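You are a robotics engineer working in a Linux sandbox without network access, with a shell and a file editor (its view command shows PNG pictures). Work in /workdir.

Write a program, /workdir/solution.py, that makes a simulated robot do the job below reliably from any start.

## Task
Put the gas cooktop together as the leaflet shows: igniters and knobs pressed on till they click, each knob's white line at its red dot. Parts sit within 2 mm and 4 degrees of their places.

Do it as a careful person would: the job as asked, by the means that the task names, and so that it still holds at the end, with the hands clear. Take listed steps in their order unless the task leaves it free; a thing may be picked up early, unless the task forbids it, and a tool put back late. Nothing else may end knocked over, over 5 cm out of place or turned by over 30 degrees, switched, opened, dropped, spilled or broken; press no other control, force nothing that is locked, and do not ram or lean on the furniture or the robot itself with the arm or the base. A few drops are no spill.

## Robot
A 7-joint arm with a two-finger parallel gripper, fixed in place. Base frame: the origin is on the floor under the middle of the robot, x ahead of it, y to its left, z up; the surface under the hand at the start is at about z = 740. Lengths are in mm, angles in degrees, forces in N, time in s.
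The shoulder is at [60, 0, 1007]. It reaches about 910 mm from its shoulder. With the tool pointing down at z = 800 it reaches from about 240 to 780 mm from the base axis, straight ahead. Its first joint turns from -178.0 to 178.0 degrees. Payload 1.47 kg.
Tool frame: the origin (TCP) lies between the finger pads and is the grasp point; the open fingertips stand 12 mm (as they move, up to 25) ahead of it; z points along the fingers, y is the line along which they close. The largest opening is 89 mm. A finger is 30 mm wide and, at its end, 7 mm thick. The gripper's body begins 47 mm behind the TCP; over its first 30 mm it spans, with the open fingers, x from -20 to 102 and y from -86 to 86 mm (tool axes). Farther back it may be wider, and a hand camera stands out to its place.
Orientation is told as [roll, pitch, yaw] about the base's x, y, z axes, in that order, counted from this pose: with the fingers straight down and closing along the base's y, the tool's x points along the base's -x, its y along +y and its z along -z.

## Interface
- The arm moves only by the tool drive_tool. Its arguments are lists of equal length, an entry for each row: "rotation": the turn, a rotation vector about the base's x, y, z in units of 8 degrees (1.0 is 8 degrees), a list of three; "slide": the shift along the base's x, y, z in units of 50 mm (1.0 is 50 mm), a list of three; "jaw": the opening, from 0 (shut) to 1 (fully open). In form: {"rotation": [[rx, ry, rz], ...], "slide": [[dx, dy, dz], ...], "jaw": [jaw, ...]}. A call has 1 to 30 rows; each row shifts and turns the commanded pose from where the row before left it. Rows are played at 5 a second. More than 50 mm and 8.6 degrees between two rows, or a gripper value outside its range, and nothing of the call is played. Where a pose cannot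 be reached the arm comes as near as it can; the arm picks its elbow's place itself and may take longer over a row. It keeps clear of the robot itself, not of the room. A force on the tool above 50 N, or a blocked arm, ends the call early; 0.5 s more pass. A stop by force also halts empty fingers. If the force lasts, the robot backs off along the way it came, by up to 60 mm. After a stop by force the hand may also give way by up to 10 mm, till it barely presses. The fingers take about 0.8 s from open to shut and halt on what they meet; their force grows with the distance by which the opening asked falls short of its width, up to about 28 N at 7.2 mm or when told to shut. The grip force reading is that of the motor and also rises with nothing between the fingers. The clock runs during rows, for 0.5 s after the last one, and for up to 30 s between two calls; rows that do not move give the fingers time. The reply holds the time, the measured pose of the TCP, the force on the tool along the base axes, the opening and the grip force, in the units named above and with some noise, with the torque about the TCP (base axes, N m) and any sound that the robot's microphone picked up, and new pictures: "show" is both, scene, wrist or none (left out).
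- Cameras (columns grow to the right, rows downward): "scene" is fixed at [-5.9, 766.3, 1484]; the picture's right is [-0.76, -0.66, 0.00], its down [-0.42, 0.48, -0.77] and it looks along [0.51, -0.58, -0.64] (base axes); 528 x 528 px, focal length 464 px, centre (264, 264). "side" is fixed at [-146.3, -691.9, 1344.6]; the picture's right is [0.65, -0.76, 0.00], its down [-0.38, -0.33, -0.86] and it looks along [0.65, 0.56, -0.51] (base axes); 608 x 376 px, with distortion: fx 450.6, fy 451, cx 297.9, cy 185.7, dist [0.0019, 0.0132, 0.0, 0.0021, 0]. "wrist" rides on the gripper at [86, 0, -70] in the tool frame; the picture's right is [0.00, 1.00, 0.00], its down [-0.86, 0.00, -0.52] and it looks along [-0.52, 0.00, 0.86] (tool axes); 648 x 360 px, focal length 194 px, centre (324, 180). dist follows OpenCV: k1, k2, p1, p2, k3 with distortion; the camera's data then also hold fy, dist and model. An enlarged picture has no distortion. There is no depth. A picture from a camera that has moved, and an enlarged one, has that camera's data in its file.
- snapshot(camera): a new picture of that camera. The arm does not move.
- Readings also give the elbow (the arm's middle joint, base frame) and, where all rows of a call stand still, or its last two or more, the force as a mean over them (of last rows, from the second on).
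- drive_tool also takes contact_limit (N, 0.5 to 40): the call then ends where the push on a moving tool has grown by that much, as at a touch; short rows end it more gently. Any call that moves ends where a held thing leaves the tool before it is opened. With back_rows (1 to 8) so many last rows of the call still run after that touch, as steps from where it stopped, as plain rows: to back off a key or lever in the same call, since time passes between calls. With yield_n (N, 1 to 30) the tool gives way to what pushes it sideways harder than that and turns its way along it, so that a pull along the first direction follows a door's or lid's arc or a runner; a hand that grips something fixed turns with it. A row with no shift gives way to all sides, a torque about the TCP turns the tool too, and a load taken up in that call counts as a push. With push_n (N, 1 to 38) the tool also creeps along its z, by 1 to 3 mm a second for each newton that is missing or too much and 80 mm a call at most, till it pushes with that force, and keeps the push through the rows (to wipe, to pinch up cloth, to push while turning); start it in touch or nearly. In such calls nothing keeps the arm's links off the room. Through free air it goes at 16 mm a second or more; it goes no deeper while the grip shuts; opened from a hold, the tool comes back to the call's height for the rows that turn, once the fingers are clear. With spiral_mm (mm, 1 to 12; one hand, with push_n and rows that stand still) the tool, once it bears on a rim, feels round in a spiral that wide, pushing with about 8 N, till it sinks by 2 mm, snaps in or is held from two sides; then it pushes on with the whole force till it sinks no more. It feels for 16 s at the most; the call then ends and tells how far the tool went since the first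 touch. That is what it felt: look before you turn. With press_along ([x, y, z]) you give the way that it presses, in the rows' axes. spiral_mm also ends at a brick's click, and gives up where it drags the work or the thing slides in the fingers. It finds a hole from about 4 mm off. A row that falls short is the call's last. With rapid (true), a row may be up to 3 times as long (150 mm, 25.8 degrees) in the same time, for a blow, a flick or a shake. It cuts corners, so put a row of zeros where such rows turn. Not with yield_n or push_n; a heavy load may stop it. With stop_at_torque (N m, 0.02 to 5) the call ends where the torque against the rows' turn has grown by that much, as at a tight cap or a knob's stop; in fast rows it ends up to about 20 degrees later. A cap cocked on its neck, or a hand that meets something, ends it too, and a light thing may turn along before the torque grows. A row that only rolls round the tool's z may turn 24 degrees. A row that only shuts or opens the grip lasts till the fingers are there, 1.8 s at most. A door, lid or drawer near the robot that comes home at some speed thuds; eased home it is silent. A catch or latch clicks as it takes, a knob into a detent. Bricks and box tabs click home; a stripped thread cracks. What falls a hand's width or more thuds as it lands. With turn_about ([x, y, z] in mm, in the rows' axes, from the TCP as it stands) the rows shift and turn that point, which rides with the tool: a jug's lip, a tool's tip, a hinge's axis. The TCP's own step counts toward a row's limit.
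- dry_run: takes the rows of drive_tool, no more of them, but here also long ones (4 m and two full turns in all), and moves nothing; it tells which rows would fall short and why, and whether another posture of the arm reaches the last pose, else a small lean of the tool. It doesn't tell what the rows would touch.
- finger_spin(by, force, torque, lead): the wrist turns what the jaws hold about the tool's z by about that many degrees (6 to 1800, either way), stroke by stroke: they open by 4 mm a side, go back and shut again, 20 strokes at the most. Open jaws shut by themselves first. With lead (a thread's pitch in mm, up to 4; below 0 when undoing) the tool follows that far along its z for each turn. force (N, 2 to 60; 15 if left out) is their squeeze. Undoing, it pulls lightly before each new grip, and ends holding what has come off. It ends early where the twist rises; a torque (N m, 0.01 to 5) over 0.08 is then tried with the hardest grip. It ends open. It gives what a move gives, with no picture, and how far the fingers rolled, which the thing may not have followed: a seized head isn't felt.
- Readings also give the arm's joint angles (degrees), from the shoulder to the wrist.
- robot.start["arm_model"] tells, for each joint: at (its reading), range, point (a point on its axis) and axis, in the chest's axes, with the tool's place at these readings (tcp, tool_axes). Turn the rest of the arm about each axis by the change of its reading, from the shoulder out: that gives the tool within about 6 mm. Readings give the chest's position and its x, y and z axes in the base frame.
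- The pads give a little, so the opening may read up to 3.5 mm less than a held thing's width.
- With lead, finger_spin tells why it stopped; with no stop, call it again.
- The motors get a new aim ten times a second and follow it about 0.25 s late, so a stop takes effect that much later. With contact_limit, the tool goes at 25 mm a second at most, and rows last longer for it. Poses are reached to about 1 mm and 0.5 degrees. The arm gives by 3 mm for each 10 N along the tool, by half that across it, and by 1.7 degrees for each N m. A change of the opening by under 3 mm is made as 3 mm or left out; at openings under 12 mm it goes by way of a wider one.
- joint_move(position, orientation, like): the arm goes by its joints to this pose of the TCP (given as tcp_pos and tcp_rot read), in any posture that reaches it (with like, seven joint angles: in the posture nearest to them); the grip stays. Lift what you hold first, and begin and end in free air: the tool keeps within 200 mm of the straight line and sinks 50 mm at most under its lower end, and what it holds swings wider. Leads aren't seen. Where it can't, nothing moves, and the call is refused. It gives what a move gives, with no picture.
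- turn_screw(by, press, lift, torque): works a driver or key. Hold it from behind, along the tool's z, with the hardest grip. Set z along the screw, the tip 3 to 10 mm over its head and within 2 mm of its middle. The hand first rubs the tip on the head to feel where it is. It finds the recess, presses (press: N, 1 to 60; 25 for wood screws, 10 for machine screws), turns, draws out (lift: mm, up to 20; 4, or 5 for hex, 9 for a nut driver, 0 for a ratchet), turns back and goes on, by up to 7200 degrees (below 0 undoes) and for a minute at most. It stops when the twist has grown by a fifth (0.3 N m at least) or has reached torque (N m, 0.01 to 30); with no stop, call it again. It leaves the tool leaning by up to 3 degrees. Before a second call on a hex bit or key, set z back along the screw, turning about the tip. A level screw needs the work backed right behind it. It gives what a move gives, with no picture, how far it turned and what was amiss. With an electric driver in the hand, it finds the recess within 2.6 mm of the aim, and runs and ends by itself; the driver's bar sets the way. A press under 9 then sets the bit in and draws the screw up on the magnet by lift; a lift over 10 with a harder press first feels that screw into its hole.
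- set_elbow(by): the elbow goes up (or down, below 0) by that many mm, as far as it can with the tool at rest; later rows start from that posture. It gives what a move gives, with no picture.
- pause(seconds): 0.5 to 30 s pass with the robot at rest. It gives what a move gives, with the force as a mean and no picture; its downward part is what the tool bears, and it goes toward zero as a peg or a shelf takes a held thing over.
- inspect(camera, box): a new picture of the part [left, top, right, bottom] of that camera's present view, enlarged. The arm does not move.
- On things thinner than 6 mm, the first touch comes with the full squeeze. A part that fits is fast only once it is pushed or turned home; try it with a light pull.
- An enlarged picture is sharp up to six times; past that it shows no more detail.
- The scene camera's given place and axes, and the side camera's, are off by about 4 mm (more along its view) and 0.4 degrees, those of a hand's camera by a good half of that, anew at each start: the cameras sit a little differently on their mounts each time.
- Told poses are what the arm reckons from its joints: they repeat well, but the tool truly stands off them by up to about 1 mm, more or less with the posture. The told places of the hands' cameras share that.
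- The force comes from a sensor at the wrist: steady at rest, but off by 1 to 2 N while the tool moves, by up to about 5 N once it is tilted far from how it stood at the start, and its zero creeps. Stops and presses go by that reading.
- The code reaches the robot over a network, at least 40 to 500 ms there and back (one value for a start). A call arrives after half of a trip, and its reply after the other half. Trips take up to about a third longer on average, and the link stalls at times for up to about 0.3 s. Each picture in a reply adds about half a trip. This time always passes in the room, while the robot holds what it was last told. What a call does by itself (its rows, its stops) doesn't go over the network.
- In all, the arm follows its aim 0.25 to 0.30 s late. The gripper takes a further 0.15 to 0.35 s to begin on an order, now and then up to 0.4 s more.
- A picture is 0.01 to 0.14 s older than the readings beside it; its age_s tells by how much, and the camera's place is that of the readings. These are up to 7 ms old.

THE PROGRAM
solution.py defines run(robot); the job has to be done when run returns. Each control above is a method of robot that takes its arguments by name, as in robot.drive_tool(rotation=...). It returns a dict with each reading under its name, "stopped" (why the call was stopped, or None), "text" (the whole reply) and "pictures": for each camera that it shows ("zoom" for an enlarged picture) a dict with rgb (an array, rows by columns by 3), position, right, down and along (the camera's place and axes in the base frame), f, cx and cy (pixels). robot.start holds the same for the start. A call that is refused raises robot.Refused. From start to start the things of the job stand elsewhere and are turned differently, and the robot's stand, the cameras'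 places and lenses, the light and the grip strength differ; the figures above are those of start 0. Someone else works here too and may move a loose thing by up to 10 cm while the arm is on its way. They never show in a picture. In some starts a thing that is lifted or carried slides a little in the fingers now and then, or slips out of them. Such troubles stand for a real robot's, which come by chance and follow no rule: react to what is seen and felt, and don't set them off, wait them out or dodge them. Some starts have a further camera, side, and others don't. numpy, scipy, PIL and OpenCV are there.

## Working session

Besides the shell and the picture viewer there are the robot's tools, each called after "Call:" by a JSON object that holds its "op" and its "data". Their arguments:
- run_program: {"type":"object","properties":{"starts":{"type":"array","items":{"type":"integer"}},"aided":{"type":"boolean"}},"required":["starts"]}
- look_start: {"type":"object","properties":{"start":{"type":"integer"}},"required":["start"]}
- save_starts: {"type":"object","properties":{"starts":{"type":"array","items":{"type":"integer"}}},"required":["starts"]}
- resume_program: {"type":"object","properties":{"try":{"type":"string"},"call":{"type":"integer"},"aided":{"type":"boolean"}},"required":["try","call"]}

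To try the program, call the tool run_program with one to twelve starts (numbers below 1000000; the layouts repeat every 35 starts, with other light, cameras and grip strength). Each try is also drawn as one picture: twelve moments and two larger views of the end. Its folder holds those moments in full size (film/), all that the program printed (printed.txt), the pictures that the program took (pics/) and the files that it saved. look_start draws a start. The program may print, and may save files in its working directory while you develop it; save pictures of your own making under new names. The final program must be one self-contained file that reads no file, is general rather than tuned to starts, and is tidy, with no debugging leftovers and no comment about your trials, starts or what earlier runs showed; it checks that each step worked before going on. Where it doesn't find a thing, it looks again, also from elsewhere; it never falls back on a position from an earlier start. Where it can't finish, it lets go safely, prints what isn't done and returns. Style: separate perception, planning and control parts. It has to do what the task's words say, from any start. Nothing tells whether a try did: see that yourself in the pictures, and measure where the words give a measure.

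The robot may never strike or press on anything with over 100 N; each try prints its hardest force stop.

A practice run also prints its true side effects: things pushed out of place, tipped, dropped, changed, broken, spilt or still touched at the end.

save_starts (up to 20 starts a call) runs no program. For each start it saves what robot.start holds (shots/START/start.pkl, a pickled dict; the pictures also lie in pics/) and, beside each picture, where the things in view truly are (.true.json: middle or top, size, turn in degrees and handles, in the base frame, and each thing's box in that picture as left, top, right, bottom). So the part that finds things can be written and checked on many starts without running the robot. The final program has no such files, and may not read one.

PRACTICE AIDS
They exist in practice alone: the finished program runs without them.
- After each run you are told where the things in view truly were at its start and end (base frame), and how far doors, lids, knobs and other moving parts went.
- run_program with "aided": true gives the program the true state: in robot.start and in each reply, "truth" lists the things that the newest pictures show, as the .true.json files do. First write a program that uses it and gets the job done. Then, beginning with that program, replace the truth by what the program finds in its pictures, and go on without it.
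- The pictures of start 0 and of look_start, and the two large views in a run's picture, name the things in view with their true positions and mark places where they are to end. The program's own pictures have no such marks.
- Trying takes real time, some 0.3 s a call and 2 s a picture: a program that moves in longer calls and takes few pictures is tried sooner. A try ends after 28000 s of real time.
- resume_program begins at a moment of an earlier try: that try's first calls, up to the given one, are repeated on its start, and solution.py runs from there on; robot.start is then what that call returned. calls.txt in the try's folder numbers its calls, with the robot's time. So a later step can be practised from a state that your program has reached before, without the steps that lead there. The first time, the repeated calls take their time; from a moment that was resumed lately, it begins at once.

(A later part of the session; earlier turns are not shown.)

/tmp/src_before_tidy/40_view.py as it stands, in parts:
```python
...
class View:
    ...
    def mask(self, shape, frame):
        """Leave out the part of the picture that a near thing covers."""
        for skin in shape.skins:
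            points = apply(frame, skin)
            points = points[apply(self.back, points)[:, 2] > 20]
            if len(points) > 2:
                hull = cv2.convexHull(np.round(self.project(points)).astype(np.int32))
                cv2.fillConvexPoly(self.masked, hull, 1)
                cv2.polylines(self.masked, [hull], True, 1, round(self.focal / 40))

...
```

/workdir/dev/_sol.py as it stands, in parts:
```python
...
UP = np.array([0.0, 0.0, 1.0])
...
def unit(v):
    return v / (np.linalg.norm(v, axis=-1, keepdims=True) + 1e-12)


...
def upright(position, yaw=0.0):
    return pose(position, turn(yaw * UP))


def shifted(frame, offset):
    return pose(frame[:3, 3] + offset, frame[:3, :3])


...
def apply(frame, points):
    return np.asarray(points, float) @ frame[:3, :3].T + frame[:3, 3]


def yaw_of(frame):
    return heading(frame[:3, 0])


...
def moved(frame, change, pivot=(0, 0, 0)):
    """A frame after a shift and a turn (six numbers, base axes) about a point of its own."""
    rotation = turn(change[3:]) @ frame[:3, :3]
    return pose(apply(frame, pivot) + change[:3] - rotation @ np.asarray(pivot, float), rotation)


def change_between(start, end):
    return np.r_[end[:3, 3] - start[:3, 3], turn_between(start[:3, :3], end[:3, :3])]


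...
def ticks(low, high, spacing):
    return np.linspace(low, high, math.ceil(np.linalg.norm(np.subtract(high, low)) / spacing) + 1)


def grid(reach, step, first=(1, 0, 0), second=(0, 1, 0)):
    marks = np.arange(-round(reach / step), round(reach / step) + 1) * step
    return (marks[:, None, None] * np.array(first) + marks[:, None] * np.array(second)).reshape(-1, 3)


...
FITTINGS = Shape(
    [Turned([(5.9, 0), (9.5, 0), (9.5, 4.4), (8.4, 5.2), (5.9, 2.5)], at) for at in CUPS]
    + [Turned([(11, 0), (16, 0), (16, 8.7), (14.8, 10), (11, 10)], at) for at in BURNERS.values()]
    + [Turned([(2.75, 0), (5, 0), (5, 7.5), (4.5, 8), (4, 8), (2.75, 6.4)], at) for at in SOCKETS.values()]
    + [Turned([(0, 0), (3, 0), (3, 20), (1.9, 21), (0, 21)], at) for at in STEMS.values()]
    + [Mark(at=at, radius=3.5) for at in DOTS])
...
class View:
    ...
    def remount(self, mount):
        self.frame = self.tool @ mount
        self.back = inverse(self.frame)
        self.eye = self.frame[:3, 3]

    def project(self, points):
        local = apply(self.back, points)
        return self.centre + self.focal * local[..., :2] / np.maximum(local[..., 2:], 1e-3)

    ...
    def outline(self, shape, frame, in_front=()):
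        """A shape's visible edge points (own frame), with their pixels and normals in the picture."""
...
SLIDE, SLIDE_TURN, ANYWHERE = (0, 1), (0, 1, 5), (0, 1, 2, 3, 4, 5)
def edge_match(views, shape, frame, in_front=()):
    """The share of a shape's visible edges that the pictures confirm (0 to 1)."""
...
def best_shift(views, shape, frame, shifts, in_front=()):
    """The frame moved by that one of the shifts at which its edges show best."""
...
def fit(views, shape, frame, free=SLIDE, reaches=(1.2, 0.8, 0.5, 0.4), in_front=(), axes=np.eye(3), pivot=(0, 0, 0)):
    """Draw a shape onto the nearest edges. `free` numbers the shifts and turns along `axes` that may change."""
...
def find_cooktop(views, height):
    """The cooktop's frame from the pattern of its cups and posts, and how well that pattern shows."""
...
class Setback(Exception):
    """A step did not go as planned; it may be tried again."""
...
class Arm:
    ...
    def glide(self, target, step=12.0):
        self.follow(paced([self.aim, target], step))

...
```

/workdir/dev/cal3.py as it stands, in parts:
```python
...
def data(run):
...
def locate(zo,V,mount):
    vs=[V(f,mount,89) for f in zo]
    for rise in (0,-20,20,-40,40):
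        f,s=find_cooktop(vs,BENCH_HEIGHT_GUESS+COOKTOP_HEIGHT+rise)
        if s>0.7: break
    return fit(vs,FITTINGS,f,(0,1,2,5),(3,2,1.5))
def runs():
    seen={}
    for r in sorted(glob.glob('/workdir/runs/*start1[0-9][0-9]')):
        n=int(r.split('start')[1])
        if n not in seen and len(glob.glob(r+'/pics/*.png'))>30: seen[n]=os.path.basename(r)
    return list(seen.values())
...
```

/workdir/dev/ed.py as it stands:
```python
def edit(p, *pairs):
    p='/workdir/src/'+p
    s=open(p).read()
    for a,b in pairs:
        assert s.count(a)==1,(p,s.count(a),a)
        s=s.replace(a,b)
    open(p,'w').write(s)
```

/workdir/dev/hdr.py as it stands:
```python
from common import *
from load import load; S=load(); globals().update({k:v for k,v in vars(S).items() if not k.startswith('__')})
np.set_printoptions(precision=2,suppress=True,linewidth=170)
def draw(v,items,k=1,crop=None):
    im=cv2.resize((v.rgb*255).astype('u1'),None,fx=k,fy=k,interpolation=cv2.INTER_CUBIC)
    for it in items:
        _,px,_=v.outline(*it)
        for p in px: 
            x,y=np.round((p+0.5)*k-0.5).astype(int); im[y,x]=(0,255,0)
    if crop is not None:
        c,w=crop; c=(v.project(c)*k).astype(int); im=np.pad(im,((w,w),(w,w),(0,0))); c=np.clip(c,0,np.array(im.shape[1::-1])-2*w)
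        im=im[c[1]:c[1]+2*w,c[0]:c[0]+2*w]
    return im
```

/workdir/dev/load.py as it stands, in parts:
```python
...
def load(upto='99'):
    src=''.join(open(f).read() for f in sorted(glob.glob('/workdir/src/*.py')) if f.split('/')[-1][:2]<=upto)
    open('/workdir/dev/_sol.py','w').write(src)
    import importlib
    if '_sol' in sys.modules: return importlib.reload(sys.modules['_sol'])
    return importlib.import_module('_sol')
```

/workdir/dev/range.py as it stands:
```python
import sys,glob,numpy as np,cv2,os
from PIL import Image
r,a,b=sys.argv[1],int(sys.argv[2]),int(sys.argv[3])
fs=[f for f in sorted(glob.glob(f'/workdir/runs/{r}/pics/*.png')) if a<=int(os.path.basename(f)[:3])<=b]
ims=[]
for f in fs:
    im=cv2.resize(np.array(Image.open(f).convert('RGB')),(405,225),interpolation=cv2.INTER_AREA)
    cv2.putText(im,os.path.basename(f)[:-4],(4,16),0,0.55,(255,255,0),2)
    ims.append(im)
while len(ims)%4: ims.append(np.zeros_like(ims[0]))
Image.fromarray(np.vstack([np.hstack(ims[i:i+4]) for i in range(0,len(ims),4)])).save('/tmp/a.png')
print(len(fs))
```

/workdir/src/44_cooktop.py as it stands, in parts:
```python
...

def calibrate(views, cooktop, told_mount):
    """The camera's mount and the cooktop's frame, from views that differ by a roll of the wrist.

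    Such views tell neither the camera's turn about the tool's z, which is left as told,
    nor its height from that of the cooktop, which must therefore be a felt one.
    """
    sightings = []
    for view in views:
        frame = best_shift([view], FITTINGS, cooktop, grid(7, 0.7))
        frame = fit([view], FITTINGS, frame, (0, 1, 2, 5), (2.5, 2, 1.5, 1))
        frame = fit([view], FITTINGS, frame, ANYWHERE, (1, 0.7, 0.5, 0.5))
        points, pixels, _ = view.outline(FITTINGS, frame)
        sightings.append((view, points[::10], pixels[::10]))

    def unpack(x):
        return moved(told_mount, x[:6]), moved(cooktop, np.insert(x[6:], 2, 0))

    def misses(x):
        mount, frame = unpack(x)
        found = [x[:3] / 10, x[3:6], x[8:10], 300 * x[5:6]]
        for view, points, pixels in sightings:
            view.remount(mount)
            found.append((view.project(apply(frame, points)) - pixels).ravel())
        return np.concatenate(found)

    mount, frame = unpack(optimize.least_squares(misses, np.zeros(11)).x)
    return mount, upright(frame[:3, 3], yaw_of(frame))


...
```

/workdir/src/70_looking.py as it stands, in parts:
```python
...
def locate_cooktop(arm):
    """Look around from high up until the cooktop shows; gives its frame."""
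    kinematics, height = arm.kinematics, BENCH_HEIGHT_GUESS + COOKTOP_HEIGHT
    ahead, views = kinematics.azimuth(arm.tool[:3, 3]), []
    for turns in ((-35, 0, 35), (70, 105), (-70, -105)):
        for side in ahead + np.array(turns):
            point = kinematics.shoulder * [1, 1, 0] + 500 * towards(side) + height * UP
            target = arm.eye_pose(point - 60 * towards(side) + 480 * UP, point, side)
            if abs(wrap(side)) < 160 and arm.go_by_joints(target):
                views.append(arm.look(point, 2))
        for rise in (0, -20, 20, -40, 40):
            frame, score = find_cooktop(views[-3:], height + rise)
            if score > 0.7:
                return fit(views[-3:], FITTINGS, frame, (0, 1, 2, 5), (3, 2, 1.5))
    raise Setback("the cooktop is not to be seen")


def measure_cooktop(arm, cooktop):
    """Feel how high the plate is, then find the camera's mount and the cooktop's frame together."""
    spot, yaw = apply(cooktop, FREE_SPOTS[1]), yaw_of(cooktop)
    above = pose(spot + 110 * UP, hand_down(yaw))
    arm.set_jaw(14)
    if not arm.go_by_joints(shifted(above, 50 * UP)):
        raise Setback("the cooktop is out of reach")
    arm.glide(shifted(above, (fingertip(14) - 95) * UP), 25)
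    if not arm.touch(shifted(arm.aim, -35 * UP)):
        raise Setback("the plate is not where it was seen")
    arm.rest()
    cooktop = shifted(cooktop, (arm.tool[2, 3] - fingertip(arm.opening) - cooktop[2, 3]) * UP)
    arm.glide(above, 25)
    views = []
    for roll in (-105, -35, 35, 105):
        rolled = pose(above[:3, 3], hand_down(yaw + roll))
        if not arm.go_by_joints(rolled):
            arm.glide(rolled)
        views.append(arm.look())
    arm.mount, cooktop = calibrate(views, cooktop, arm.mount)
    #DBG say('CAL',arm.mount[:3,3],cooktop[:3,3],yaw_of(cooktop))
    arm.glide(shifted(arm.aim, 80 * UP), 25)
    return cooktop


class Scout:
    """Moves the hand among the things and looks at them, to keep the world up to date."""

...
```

```bash
cd /workdir && cat > /tmp/e1.py <<'EOF'
import sys; sys.path.insert(0,'/workdir/dev')
from ed import edit
edit('44_cooktop.py',
('''def calibrate(views, cooktop, told_mount):
    """The camera's mount and the cooktop's frame, from views that differ by a roll of the wrist.

    Such views tell neither the camera's turn about the tool's z, which is left as told,
    nor its height from that of the cooktop, which must therefore be a felt one.
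    """
    sightings = []
    for view in views:
        frame = best_shift([view], FITTINGS, cooktop, grid(7, 0.7))
        frame = fit([view], FITTINGS, frame, (0, 1, 2, 5), (2.5, 2, 1.5, 1))
        frame = fit([view], FITTINGS, frame, ANYWHERE, (1, 0.7, 0.5, 0.5))
        points, pixels, _ = view.outline(FITTINGS, frame)
        sightings.append((view, points[::10], pixels[::10]))

    def unpack(x):
        return moved(told_mount, x[:6]), moved(cooktop, np.insert(x[6:], 2, 0))

    def misses(x):
        mount, frame = unpack(x)
        found = [x[:3] / 10, x[3:6], x[8:10], 300 * x[5:6]]
        for view, points, pixels in sightings:
            view.remount(mount)
            found.append((view.project(apply(frame, points)) - pixels).ravel())
        return np.concatenate(found)

    mount, frame = unpack(optimize.least_squares(misses, np.zeros(11)).x)
    return mount, upright(frame[:3, 3], yaw_of(frame))
''',
'''def trace_fittings(view, cooktop, reach):
    """Points of the cooktop's fittings, and where they show in a view whose camera may be off by `reach`."""
    depths = np.outer(ticks(-1.5 * reach, 1.5 * reach, 2), view.frame[:3, 2])
    frame = best_shift([view], FITTINGS, cooktop, (depths[:, None] + grid(reach, 1)).reshape(-1, 3))
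    frame = fit([view], FITTINGS, frame, (0, 1, 2, 5), (2, 1.5, 1))
    frame = fit([view], FITTINGS, frame, ANYWHERE, (1, 0.7, 0.5, 0.5))
    points, pixels, _ = view.outline(FITTINGS, frame)
    return points[::10], pixels[::10]


def calibrate(views, cooktop, told_mount):
    """The camera's mount and the cooktop's frame, from views that differ by a roll of the wrist.

    Such views tell neither the camera's turn about the tool's z, which is left as told,
    nor its height from that of the cooktop, which must therefore be a felt one.
    """
    def unpack(x):
        mount = moved(told_mount, x[:6])
        for view in views:
            view.remount(mount)
        return mount, moved(cooktop, np.insert(x[6:], 2, 0))

    def misses(x, traces):
        _, frame = unpack(x)
        found = [view.project(apply(frame, points)) - pixels for view, (points, pixels) in zip(views, traces)]
        return np.r_[x[:3] / 10, x[3:6], x[8:10], 300 * x[5], np.concatenate(found).ravel()]

    changes = np.zeros(11)
    for reach in (14, 5, 0):
        _, frame = unpack(changes)
        traces = [trace_fittings(view, frame, reach) for view in views]
        changes = optimize.least_squares(misses, changes, args=(traces,)).x
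    mount, frame = unpack(changes)
    return mount, upright(frame[:3, 3], yaw_of(frame))
'''))
edit('70_looking.py',
('''    arm.mount, cooktop = calibrate(views, cooktop, arm.mount)
    #DBG say('CAL',arm.mount[:3,3],cooktop[:3,3],yaw_of(cooktop))
    arm.glide(shifted(arm.aim, 80 * UP), 25)
    return cooktop
''','''    mount, cooktop = calibrate(views, cooktop, arm.mount)
    #DBG say('CAL',mount[:3,3],cooktop[:3,3],yaw_of(cooktop),edge_match(views, FITTINGS, cooktop))
    if edge_match(views, FITTINGS, cooktop) < 0.7:
        raise Setback("the near pictures of it do not agree")
    arm.mount = mount
    arm.glide(shifted(arm.aim, 80 * UP), 25)
    return cooktop
'''))
EOF
python /tmp/e1.py && cd dev && python cal3.py /tmp/cal_new.pkl > /tmp/cal_new.txt; python - <<'EOF'
from hdr import *
a=pickle.load(open('/tmp/cal_old.pkl','rb')); b=pickle.load(open('/tmp/cal_new.pkl','rb'))
L={l.split()[0]:l.split()[-2:] for l in open('/tmp/cal_new.txt')}
for r in a:
    dm=change_between(a[r][1],b[r][1]); dc=change_between(a[r][2],b[r][2])
    if np.abs(dm[:3]).max()>0.12 or np.abs(dc).max()>0.12: print(r,dm[:5],dc[[0,1,5]],L[r])
print(sorted(float(v[0]) for v in L.values()), max(float(v[1]) for v in L.values()))
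EOF
```

```text
048_start113 [ 0.13 -0.16  0.09 -0.05 -0.04] [-0.   -0.01 -0.  ] ['0.93', '2.7']
048_start115 [ 0.59 -0.1   0.71 -0.06 -0.21] [-0.08  0.04  0.01] ['0.91', '3.0']
049_start118 [-0.32 -0.14 -0.51 -0.06  0.14] [-0.05  0.09 -0.06] ['0.93', '3.0']
069_start143 [-1.46 -0.14 -1.96 -0.08  0.55] [0.15 0.17 0.01] ['0.92', '2.9']
069_start146 [ 0.22 -0.18  0.14 -0.05 -0.07] [-0.01  0.02 -0.  ] ['0.92', '2.7']
069_start148 [ 0.02 -0.82  5.71 -0.3  -0.08] [-0.07 -0.43  0.07] ['0.92', '2.9']
[0.88, 0.9, 0.9, 0.91, 0.91, 0.91, 0.91, 0.91, 0.91, 0.92, 0.92, 0.92, 0.92, 0.92, 0.92, 0.92, 0.92, 0.92, 0.92, 0.92, 0.92, 0.92, 0.92, 0.92, 0.92, 0.92, 0.92, 0.92, 0.93, 0.93, 0.93, 0.93, 0.93, 0.93, 0.93, 0.93, 0.93, 0.93, 0.93, 0.93, 0.93, 0.93, 0.93, 0.93, 0.93, 0.93, 0.93, 0.94] 3.1
```

```bash
cd /workdir && grep -n "def trace_fittings" src/44_cooktop.py && cat > dev/cal4.py <<'EOF'
from cal3 import *
ref=pickle.load(open('/tmp/cal_new.pkl','rb'))
rng=np.random.default_rng(int(sys.argv[1]))
for run in list(ref)[int(sys.argv[1])::2][:20]:
    told,zo,cal,V=data(run); _,m0,c0=ref[run]
    along=m0[:3,2]; side=unit(np.cross(along,rng.normal(size=3)))
    err=np.r_[rng.choice([-1,1])*rng.uniform(9,16)*along+rng.uniform(4,8)*side, rng.normal(0,0.4,2),0]
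    bad=moved(m0,err)
    f=locate(zo,V,bad); g=f.copy(); g[2,3]=779.2
    vs=[V(x,bad,14) for x in cal]
    m,c=calibrate(vs,g,bad)
    print(run[-3:],err[:3].round(0),'seen z',round(f[2,3]),'->',change_between(m0,m)[:5],change_between(c0,c)[[0,1,5]],round(edge_match(vs,FITTINGS,c),2),flush=True)
EOF
cd dev && (OMP_NUM_THREADS=1 python cal4.py 0 > /tmp/s0.txt 2>&1 & sleep 3; OMP_NUM_THREADS=1 python cal4.py 1 > /tmp/s1.txt 2>&1; wait); cat /tmp/s0.txt /tmp/s1.txt
```

```text
87:def trace_fittings(view, cooktop, reach):
105 [  9.   7. -11.] seen z 818 -> [-17.52   1.04  11.34  -0.18  -0.1 ] [ 247.34    4.14 -171.47] 0.37
107 [10. -4. -5.] seen z 783 -> [ 0.04  0.03  0.01  0.01 -0.01] [ 0.01 -0.   -0.  ] 0.91
109 [ 8. -3. -9.] seen z 783 -> [-0.54 -0.03 -0.17  0.    0.17] [0.   0.02 0.01] 0.92
111 [  2.   3. -18.] seen z 815 -> [-0.26  0.34 -0.18  0.1   0.08] [-0.02  0.02 -0.  ] 0.9
113 [-6. -5. 11.] seen z 770 -> [ 0.11  0.02  0.02  0.   -0.03] [ 0.01 -0.   -0.  ] 0.93
115 [-11.   0.   6.] seen z 775 -> [-0.11  0.07 -0.05  0.02  0.04] [ 0.01  0.02 -0.  ] 0.92
117 [  2.   3. -16.] seen z 819 -> [ 7.36 -3.3   3.25 -1.62 -1.86] [-0.17 -0.9  -1.66] 0.64
119 [12.  4. -7.] seen z 786 -> [ 0.39  0.08  0.17  0.02 -0.12] [ 0.   -0.01  0.02] 0.89
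121 [-1.  3. 13.] seen z 773 -> [ 0.31  0.07  0.18  0.02 -0.1 ] [-0.02 -0.    0.01] 0.89
123 [-3.  1. 16.] seen z 762 -> [ 0.08  0.    0.03  0.   -0.02] [0.01 0.   0.  ] 0.91
125 [-3. -4. 13.] seen z 774 -> [-0.35  0.3  -0.19  0.09  0.11] [-0.01  0.01 -0.  ] 0.88
127 [ 0. -3. 12.] seen z 772 -> [-0.01 -0.02 -0.01 -0.    0.  ] [-0.01 -0.01  0.01] 0.9
129 [-12.  -2.   5.] seen z 772 -> [-0.2   0.29 -0.14  0.08  0.07] [ 0.02 -0.   -0.  ] 0.92
131 [-4. -3. 15.] seen z 773 -> [ 0.1   0.01  0.05  0.   -0.04] [-0.02 -0.01  0.01] 0.92
133 [ 9. -5. -6.] seen z 782 -> [-0.02  0.04 -0.01  0.01  0.  ] [-0.01  0.01 -0.  ] 0.91
135 [-11.  -1.  11.] seen z 767 -> [-0.18  0.27 -0.15  0.09  0.06] [0.02 0.   0.  ] 0.91
137 [  5.   3. -15.] seen z 819 -> [ -5.91 -14.51 -18.46  -5.39  -3.23] [-76.05 219.36 177.58] 0.17
139 [ 9. -4. -7.] seen z 788 -> [-0.14 -0.   -0.04 -0.    0.05] [-0.01  0.   -0.  ] 0.94
142 [  5.   3. -14.] seen z 815 -> [-0.14 -0.08 -0.06 -0.03  0.04] [-0.05  0.01 -0.02] 0.93
144 [-11.   2.  11.] seen z 774 -> [-0.09 -0.06 -0.01 -0.03  0.03] [-0.   -0.   -0.01] 0.92
106 [-10.   3.   7.] seen z 774 -> [-0.1  -0.22  0.04 -0.07  0.03] [-0.02  0.02 -0.01] 0.91
108 [-10.   4.   9.] seen z 774 -> [-0.14 -0.18  0.01 -0.06  0.05] [ 0.    0.01 -0.02] 0.9
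110 [-6.  7.  9.] seen z 771 -> [ 0.05 -0.16  0.15 -0.06 -0.02] [-0.03 -0.01 -0.01] 0.9
112 [11. -0. -8.] seen z 782 -> [-0.61 -0.26 -0.13 -0.07  0.19] [-0.04  0.01  0.  ] 0.94
114 [ 10.   3. -12.] seen z 786 -> [-0.11  0.01 -0.03 -0.01  0.03] [-0.01 -0.   -0.02] 0.93
116 [-8. -5. 11.] seen z 775 -> [-0.18  0.06 -0.08  0.01  0.06] [ 0.01  0.01 -0.01] 0.88
118 [-8. -7. 11.] seen z 773 -> [-0.01  0.08 -0.02  0.02  0.  ] [0.02 0.01 0.  ] 0.88
120 [-12.  -6.  10.] seen z 778 -> [-0.31  0.25 -0.21  0.07  0.11] [ 0.01  0.03 -0.02] 0.88
122 [  4.  -4. -11.] seen z 783 -> [ 0.03 -0.    0.03 -0.   -0.01] [ 0.01 -0.01  0.01] 0.92
124 [-9. -5. 12.] seen z 772 -> [-0.13  0.16 -0.06  0.04  0.05] [-0.01  0.01  0.  ] 0.87
126 [11.  0. -9.] seen z 786 -> [-0.1   0.2  -0.07  0.06  0.03] [-0.01 -0.   -0.  ] 0.93
128 [-9. -3.  6.] seen z 776 -> [-0.17  0.16 -0.1   0.05  0.06] [ 0.    0.01 -0.  ] 0.9
130 [-7.  4.  9.] seen z 774 -> [-0.09 -0.03 -0.03 -0.01  0.03] [ 0.02  0.01 -0.  ] 0.9
132 [  7.  -6. -14.] seen z 783 -> [-0.21  0.11 -0.1   0.03  0.07] [-0.    0.03  0.  ] 0.9
134 [ 9. -2. -7.] seen z 785 -> [-0.46 -0.36 -0.05 -0.11  0.15] [0.01 0.03 0.01] 0.9
136 [  6.   7. -10.] seen z 816 -> [-0.72  0.45 -0.31  0.16  0.24] [ 0.08 -0.01  0.02] 0.89
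138 [10.  0. -8.] seen z 780 -> [-0.28  0.3  -0.19  0.09  0.09] [ 0. -0. -0.] 0.93
141 [ 11.  -6. -12.] seen z 784 -> [-0.48 -0.03 -0.15 -0.01  0.15] [ 0.02 -0.   -0.  ] 0.94
143 [ 6. -6. -7.] seen z 812 -> [-1.03 -1.46  0.19 -0.42  0.34] [-0.    0.09  0.01] 0.91
145 [-12.  -3.  10.] seen z 775 -> [-0.02  0.12 -0.02  0.04  0.01] [ 0. -0.  0.] 0.92
```

```bash
cd /workdir && cat > /tmp/e2.py <<'EOF'
import sys; sys.path.insert(0,'/workdir/dev')
from ed import edit
edit('70_looking.py',
("for rise in (0, -20, 20, -40, 40):","for rise in sorted(ticks(-40, 40, 8), key=abs):"),
("if edge_match(views, FITTINGS, cooktop) < 0.7:","if edge_match(views, FITTINGS, cooktop) < 0.78:"))
EOF
python /tmp/e2.py && cd dev && sed -i 's/for rise in (0,-20,20,-40,40):/for rise in sorted(ticks(-40, 40, 8), key=abs):/' cal3.py && python -c "from hdr import *; print(sorted(ticks(-40, 40, 8), key=abs))" && (OMP_NUM_THREADS=1 python cal4.py 0 > /tmp/s0.txt 2>&1 & sleep 3; OMP_NUM_THREADS=1 python cal4.py 1 > /tmp/s1.txt 2>&1; wait); cat /tmp/s0.txt /tmp/s1.txt | awk '{print $NF}' | sort | uniq -c | tr '\n' ' '; grep -h "^105\|^111\|^117\|^137\|^142\|^136\|^143" /tmp/s0.txt /tmp/s1.txt
```

```text
[np.float64(0.0), np.float64(-8.0), np.float64(8.0), np.float64(-16.0), np.float64(16.0), np.float64(-24.0), np.float64(24.0), np.float64(-32.0), np.float64(32.0), np.float64(-40.0), np.float64(40.0)]
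      1 0.17       1 0.37       1 0.64       1 0.87       4 0.88       3 0.89       8 0.9       6 0.91       7 0.92       5 0.93       3 0.94 105 [  9.   7. -11.] seen z 818 -> [-17.52   1.04  11.34  -0.18  -0.1 ] [ 247.34    4.14 -171.47] 0.37
111 [  2.   3. -18.] seen z 815 -> [-0.26  0.34 -0.18  0.1   0.08] [-0.02  0.02 -0.  ] 0.9
117 [  2.   3. -16.] seen z 819 -> [ 7.36 -3.3   3.25 -1.62 -1.86] [-0.17 -0.9  -1.66] 0.64
137 [  5.   3. -15.] seen z 819 -> [ -5.91 -14.51 -18.46  -5.39  -3.23] [-76.05 219.36 177.58] 0.17
142 [  5.   3. -14.] seen z 815 -> [-0.14 -0.08 -0.06 -0.03  0.04] [-0.05  0.01 -0.02] 0.93
136 [  6.   7. -10.] seen z 816 -> [-0.72  0.45 -0.31  0.16  0.24] [ 0.08 -0.01  0.02] 0.89
143 [ 6. -6. -7.] seen z 812 -> [-1.03 -1.46  0.19 -0.42  0.34] [-0.    0.09  0.01] 0.91
```

```bash
cd /workdir && python dev/range.py 069_start147 66 215
```

```text
19
```

View /tmp/a.png

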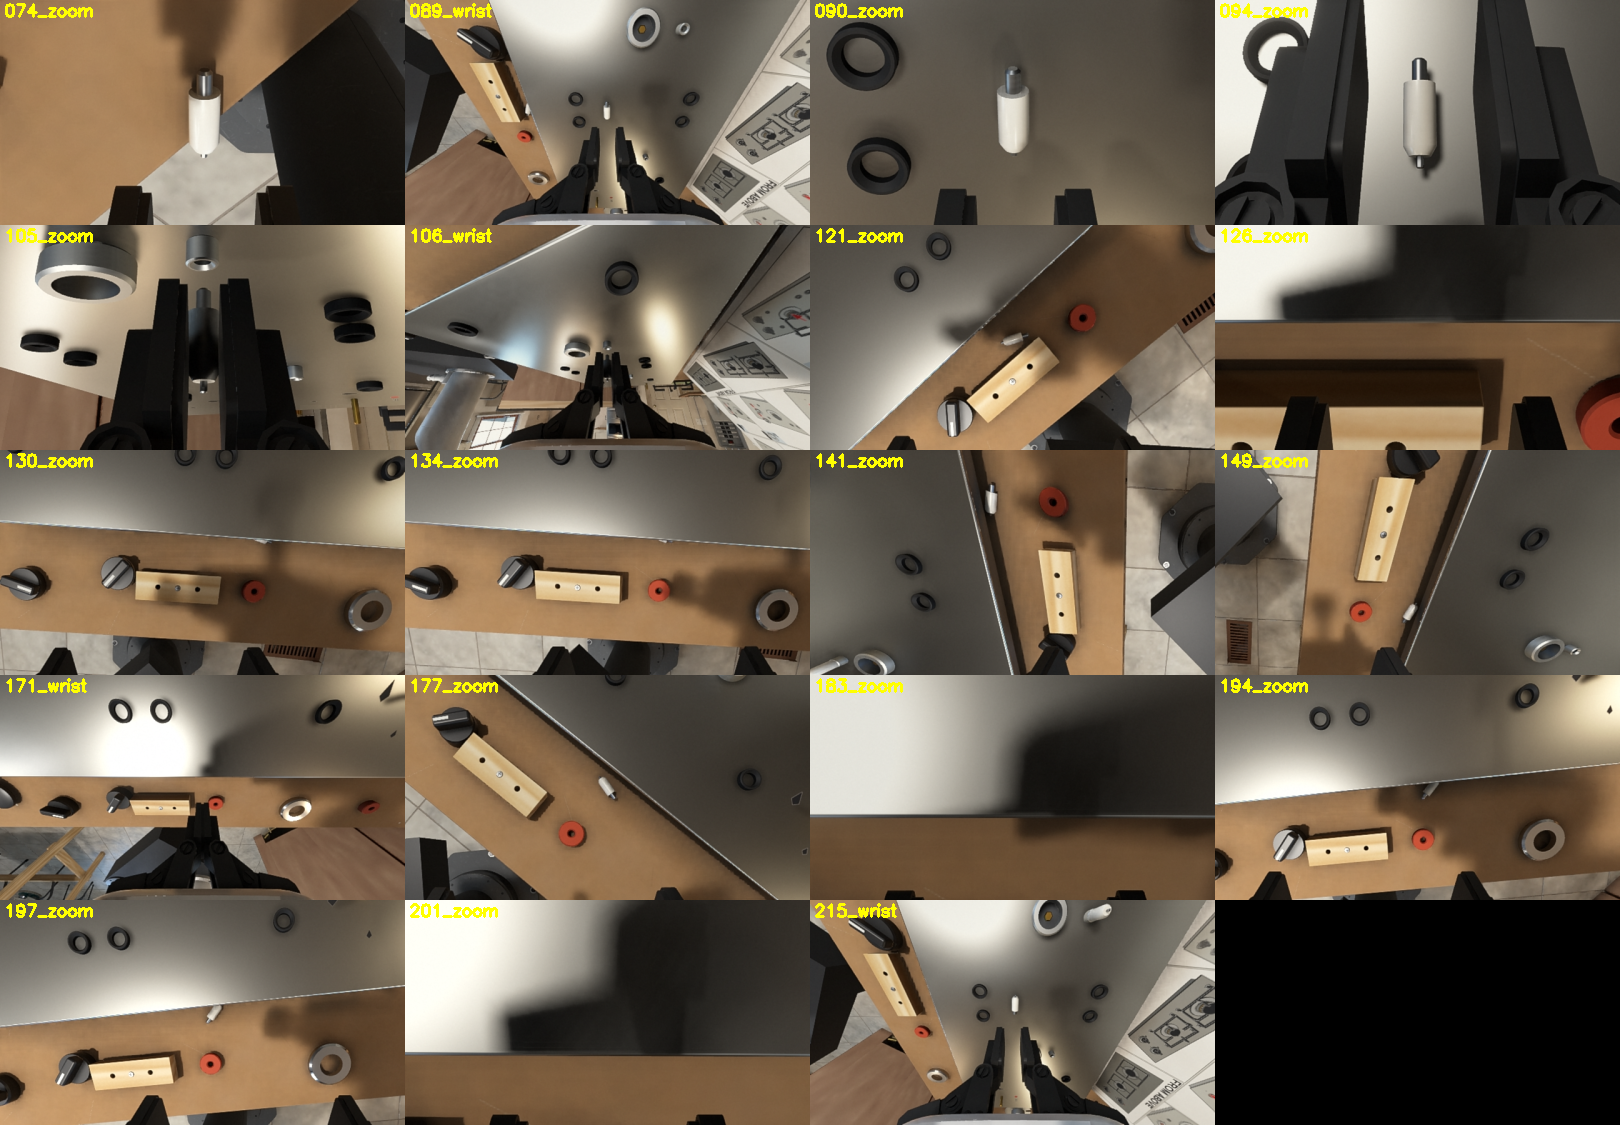

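```bash
cd /workdir && cat > dev/cal5.py <<'EOF'
from cal3 import *
for run in runs():
    told,zo,cal,V=data(run)
    fs=[f for f in sorted(glob.glob(f'/workdir/runs/{run}/pics/*.png')) if not os.path.basename(f).startswith('000')]
    n=len([f for f in fs if f<cal[0]])
    vs=[V(f,told,89) for f in zo]
    s=find_cooktop(vs,779.2)[1]
    if s<0.8 or n!=3 or run[-3:] in ('105','111','117','137','142','136','143'): print(run,n,round(s,2),flush=True)
ref=pickle.load(open('/tmp/cal_new.pkl','rb'))
for run,e in (('048_start105',(9,7,-11)),('049_start117',(2,3,-16)),('063_start137',(5,3,-15)),('069_start143',(6,-6,-7))):
    told,zo,cal,V=data(run); _,m0,c0=ref[run]
    vs=[V(f,moved(m0,np.r_[e,0,0,0]),89) for f in zo]
    print(run,[(r,round(find_cooktop(vs,779.2+r)[1],2)) for r in (-16,-8,0,8,16,24)])
    print('  single',[[round(find_cooktop([v],779.2+r)[1],2) for r in (0,8,16)] for v in vs])
EOF
cd dev && python cal5.py
```

```text
048_start105 3 0.93
048_start111 3 0.92
048_start113 2 0.91
049_start117 3 0.91
049_start124 2 0.9
049_start125 2 0.91
063_start136 3 0.9
063_start137 3 0.92
069_start142 3 0.92
069_start143 3 0.91
069_start145 2 0.93
069_start147 2 0.9
048_start105 [(-16, 0.14), (-8, 0.14), (0, 0.13), (8, 0.13), (16, 0.13), (24, 0.13)]
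  single [[0.07, 0.08, 0.08], [0.11, 0.11, 0.12], [0.12, 0.11, 0.12]]
049_start117 [(-16, 0.37), (-8, 0.41), (0, 0.46), (8, 0.51), (16, 0.53), (24, 0.52)]
  single [[0.17, 0.17, 0.17], [0.2, 0.2, 0.2], [0.45, 0.47, 0.48]]
063_start137 [(-16, 0.04), (-8, 0.04), (0, 0.04), (8, 0.04), (16, 0.04), (24, 0.04)]
  single [[0.02, 0.02, 0.02], [0.04, 0.04, 0.04], [0.01, 0.01, 0.01]]
069_start143 [(-16, 0.64), (-8, 0.77), (0, 0.89), (8, 0.92), (16, 0.89), (24, 0.75)]
  single [[0.22, 0.22, 0.22], [0.31, 0.31, 0.31], [0.88, 0.92, 0.89]]
```

```bash
cd /workdir && grep -n -B1 -A26 "^def hand_shape" src/30_catalogue.py; cat > dev/cal6.py <<'EOF'
from cal3 import *
ref=pickle.load(open('/tmp/cal_new.pkl','rb'))
T=np.array([data(r)[0][:3,3] for r in ref]); M=np.array([ref[r][1][:3,3] for r in ref])
print('told',T.mean(0),T.std(0),T.min(0),T.max(0)); print('cal ',M.mean(0),M.std(0),M.min(0),M.max(0))
told,zo,cal,V=data('063_start137')
for z in (-64,-70,-76,-80,-84,-88):
    row=[]
    for x in (76,81,86,91,96):
        m=told.copy(); m[:3,3]=(x,0,z)
        row.append((round(float(V(zo[1],m,89).masked.mean()),2),round(float(V(cal[0],m,14).masked.mean()),2)))
    print(z,row)
EOF
cd dev && python cal6.py
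```

```text
161-@functools.cache
162:def hand_shape(opening):
163-    """The hand in the tool frame, at a whole number of mm of opening."""
164-    tip, half = fingertip(opening), opening / 2
165-    finger = [(PAD_HALF_WIDTH, 0, 7, tip - 40, tip), (9, 7, 14, tip - 45, tip - 8), (12, 1, 23, tip - 58, tip - 36),
166-              (9, 0, 38, -70, tip - 50), (9, 0, min(53, 86 - half), -85, tip - 58)]
167-    boxes = [Box((-x, side * (half + inner), back), (x, side * (half + outer), front))
168-             for x, inner, outer, back, front in finger for side in (-1, 1)]
169-    boxes += [Box((-27, -50, -90), (27, 50, -47)), Box((-38, -52, -260), (38, 52, -90)),
170-              Box((-61, -18, -122), (-35, 18, -82)), Box((72, -46, -100), (106, 46, -63))]
171-    shape = Shape(boxes, spacing=10)
172-    shape.skin = np.concatenate([shape.skin] + [box.skin(3.5) for box in boxes[:6]])
173-    return shape
174-
175-
told [ 85.45  -0.17 -69.79] [1.22 1.47 0.18] [ 83.4   -2.25 -70.31] [ 87.5   2.2 -69.4]
cal  [ 85.54  -0.11 -70.22] [2.26 2.12 2.81] [ 80.27  -6.8  -75.66] [ 89.9    3.16 -61.5 ]
-64 [(0.03, 0.17), (0.02, 0.14), (0.01, 0.12), (0.0, 0.11), (0.0, 0.09)]
-70 [(0.04, 0.2), (0.03, 0.17), (0.02, 0.15), (0.01, 0.13), (0.0, 0.11)]
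-76 [(0.05, 0.22), (0.04, 0.19), (0.02, 0.16), (0.02, 0.16), (0.01, 0.14)]
-80 [(0.06, 0.23), (0.04, 0.2), (0.06, 0.19), (0.02, 0.17), (0.07, 0.26)]
-84 [(0.1, 0.26), (0.08, 0.23), (0.44, 0.38), (0.34, 0.32), (0.53, 0.56)]
-88 [(0.11, 0.27), (0.49, 0.44), (0.61, 0.48), (0.82, 0.63), (1.0, 0.77)]
```

```bash
cd /workdir && cat > /tmp/e3.py <<'EOF'
import sys; sys.path.insert(0,'/workdir/dev')
from ed import edit
edit('70_looking.py',("for rise in sorted(ticks(-40, 40, 8), key=abs):","for rise in (0, -20, 20, -40, 40):"))
edit('40_view.py',("points = points[apply(self.back, points)[:, 2] > 20]","points = points[apply(self.back, points)[:, 2] > 34]"))
EOF
python /tmp/e3.py && cd dev && sed -i 's/for rise in sorted(ticks(-40, 40, 8), key=abs):/for rise in (0,-20,20,-40,40):/' cal3.py && python cal6.py | tail -6 && (OMP_NUM_THREADS=1 python cal4.py 0 > /tmp/s0.txt 2>&1 & sleep 3; OMP_NUM_THREADS=1 python cal4.py 1 > /tmp/s1.txt 2>&1; wait); cat /tmp/s0.txt /tmp/s1.txt | awk '{print $NF}' | sort | uniq -c | tr '\n' ' '; echo; grep -h "^105\|^111\|^117\|^137\|^142\|^136\|^143" /tmp/s0.txt /tmp/s1.txt; cd .. && ./build.sh final && python dev/lint.py solution.py; cp solution.py dev/final_v3.py; diff dev/final_v2.py solution.py | grep -c '^[<>]'
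```

```text
-64 [(0.03, 0.17), (0.02, 0.14), (0.01, 0.12), (0.0, 0.11), (0.0, 0.09)]
-70 [(0.04, 0.2), (0.03, 0.17), (0.02, 0.15), (0.01, 0.13), (0.0, 0.11)]
-76 [(0.05, 0.22), (0.04, 0.19), (0.02, 0.16), (0.02, 0.14), (0.01, 0.13)]
-80 [(0.06, 0.23), (0.04, 0.2), (0.03, 0.17), (0.02, 0.15), (0.01, 0.14)]
-84 [(0.07, 0.24), (0.05, 0.21), (0.04, 0.18), (0.03, 0.16), (0.02, 0.15)]
-88 [(0.07, 0.25), (0.06, 0.22), (0.04, 0.19), (0.03, 0.17), (0.02, 0.15)]
      1 0.87       5 0.88       3 0.89       9 0.9       7 0.91      10 0.92       5 0.93 
105 [  9.   7. -11.] seen z 784 -> [ 0.02  0.09 -0.01  0.02 -0.01] [-0.01 -0.   -0.01] 0.92
111 [  2.   3. -18.] seen z 783 -> [-0.23  0.22 -0.13  0.06  0.07] [ 0.   -0.   -0.01] 0.92
117 [  2.   3. -16.] seen z 787 -> [-0.05 -0.21 -0.01 -0.06  0.02] [ 0.01  0.02 -0.01] 0.9
137 [  5.   3. -15.] seen z 783 -> [-0.04  0.06 -0.03  0.02  0.01] [ 0.  0. -0.] 0.92
142 [  5.   3. -14.] seen z 786 -> [-0.06  0.1  -0.05  0.03  0.02] [ 0.  0. -0.] 0.93
136 [  6.   7. -10.] seen z 786 -> [ 0.79 -0.71  0.49 -0.22 -0.25] [ 0.01 -0.01 -0.01] 0.9
143 [ 6. -6. -7.] seen z 786 -> [-0.33  0.35 -0.18  0.1   0.11] [ 0.03  0.01 -0.01] 0.88
unused arg support_guesses kind
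unused arg igniter_guesses kind
unused arg skin spacing
unused arg edges eye
unused arg edges eye
48
```

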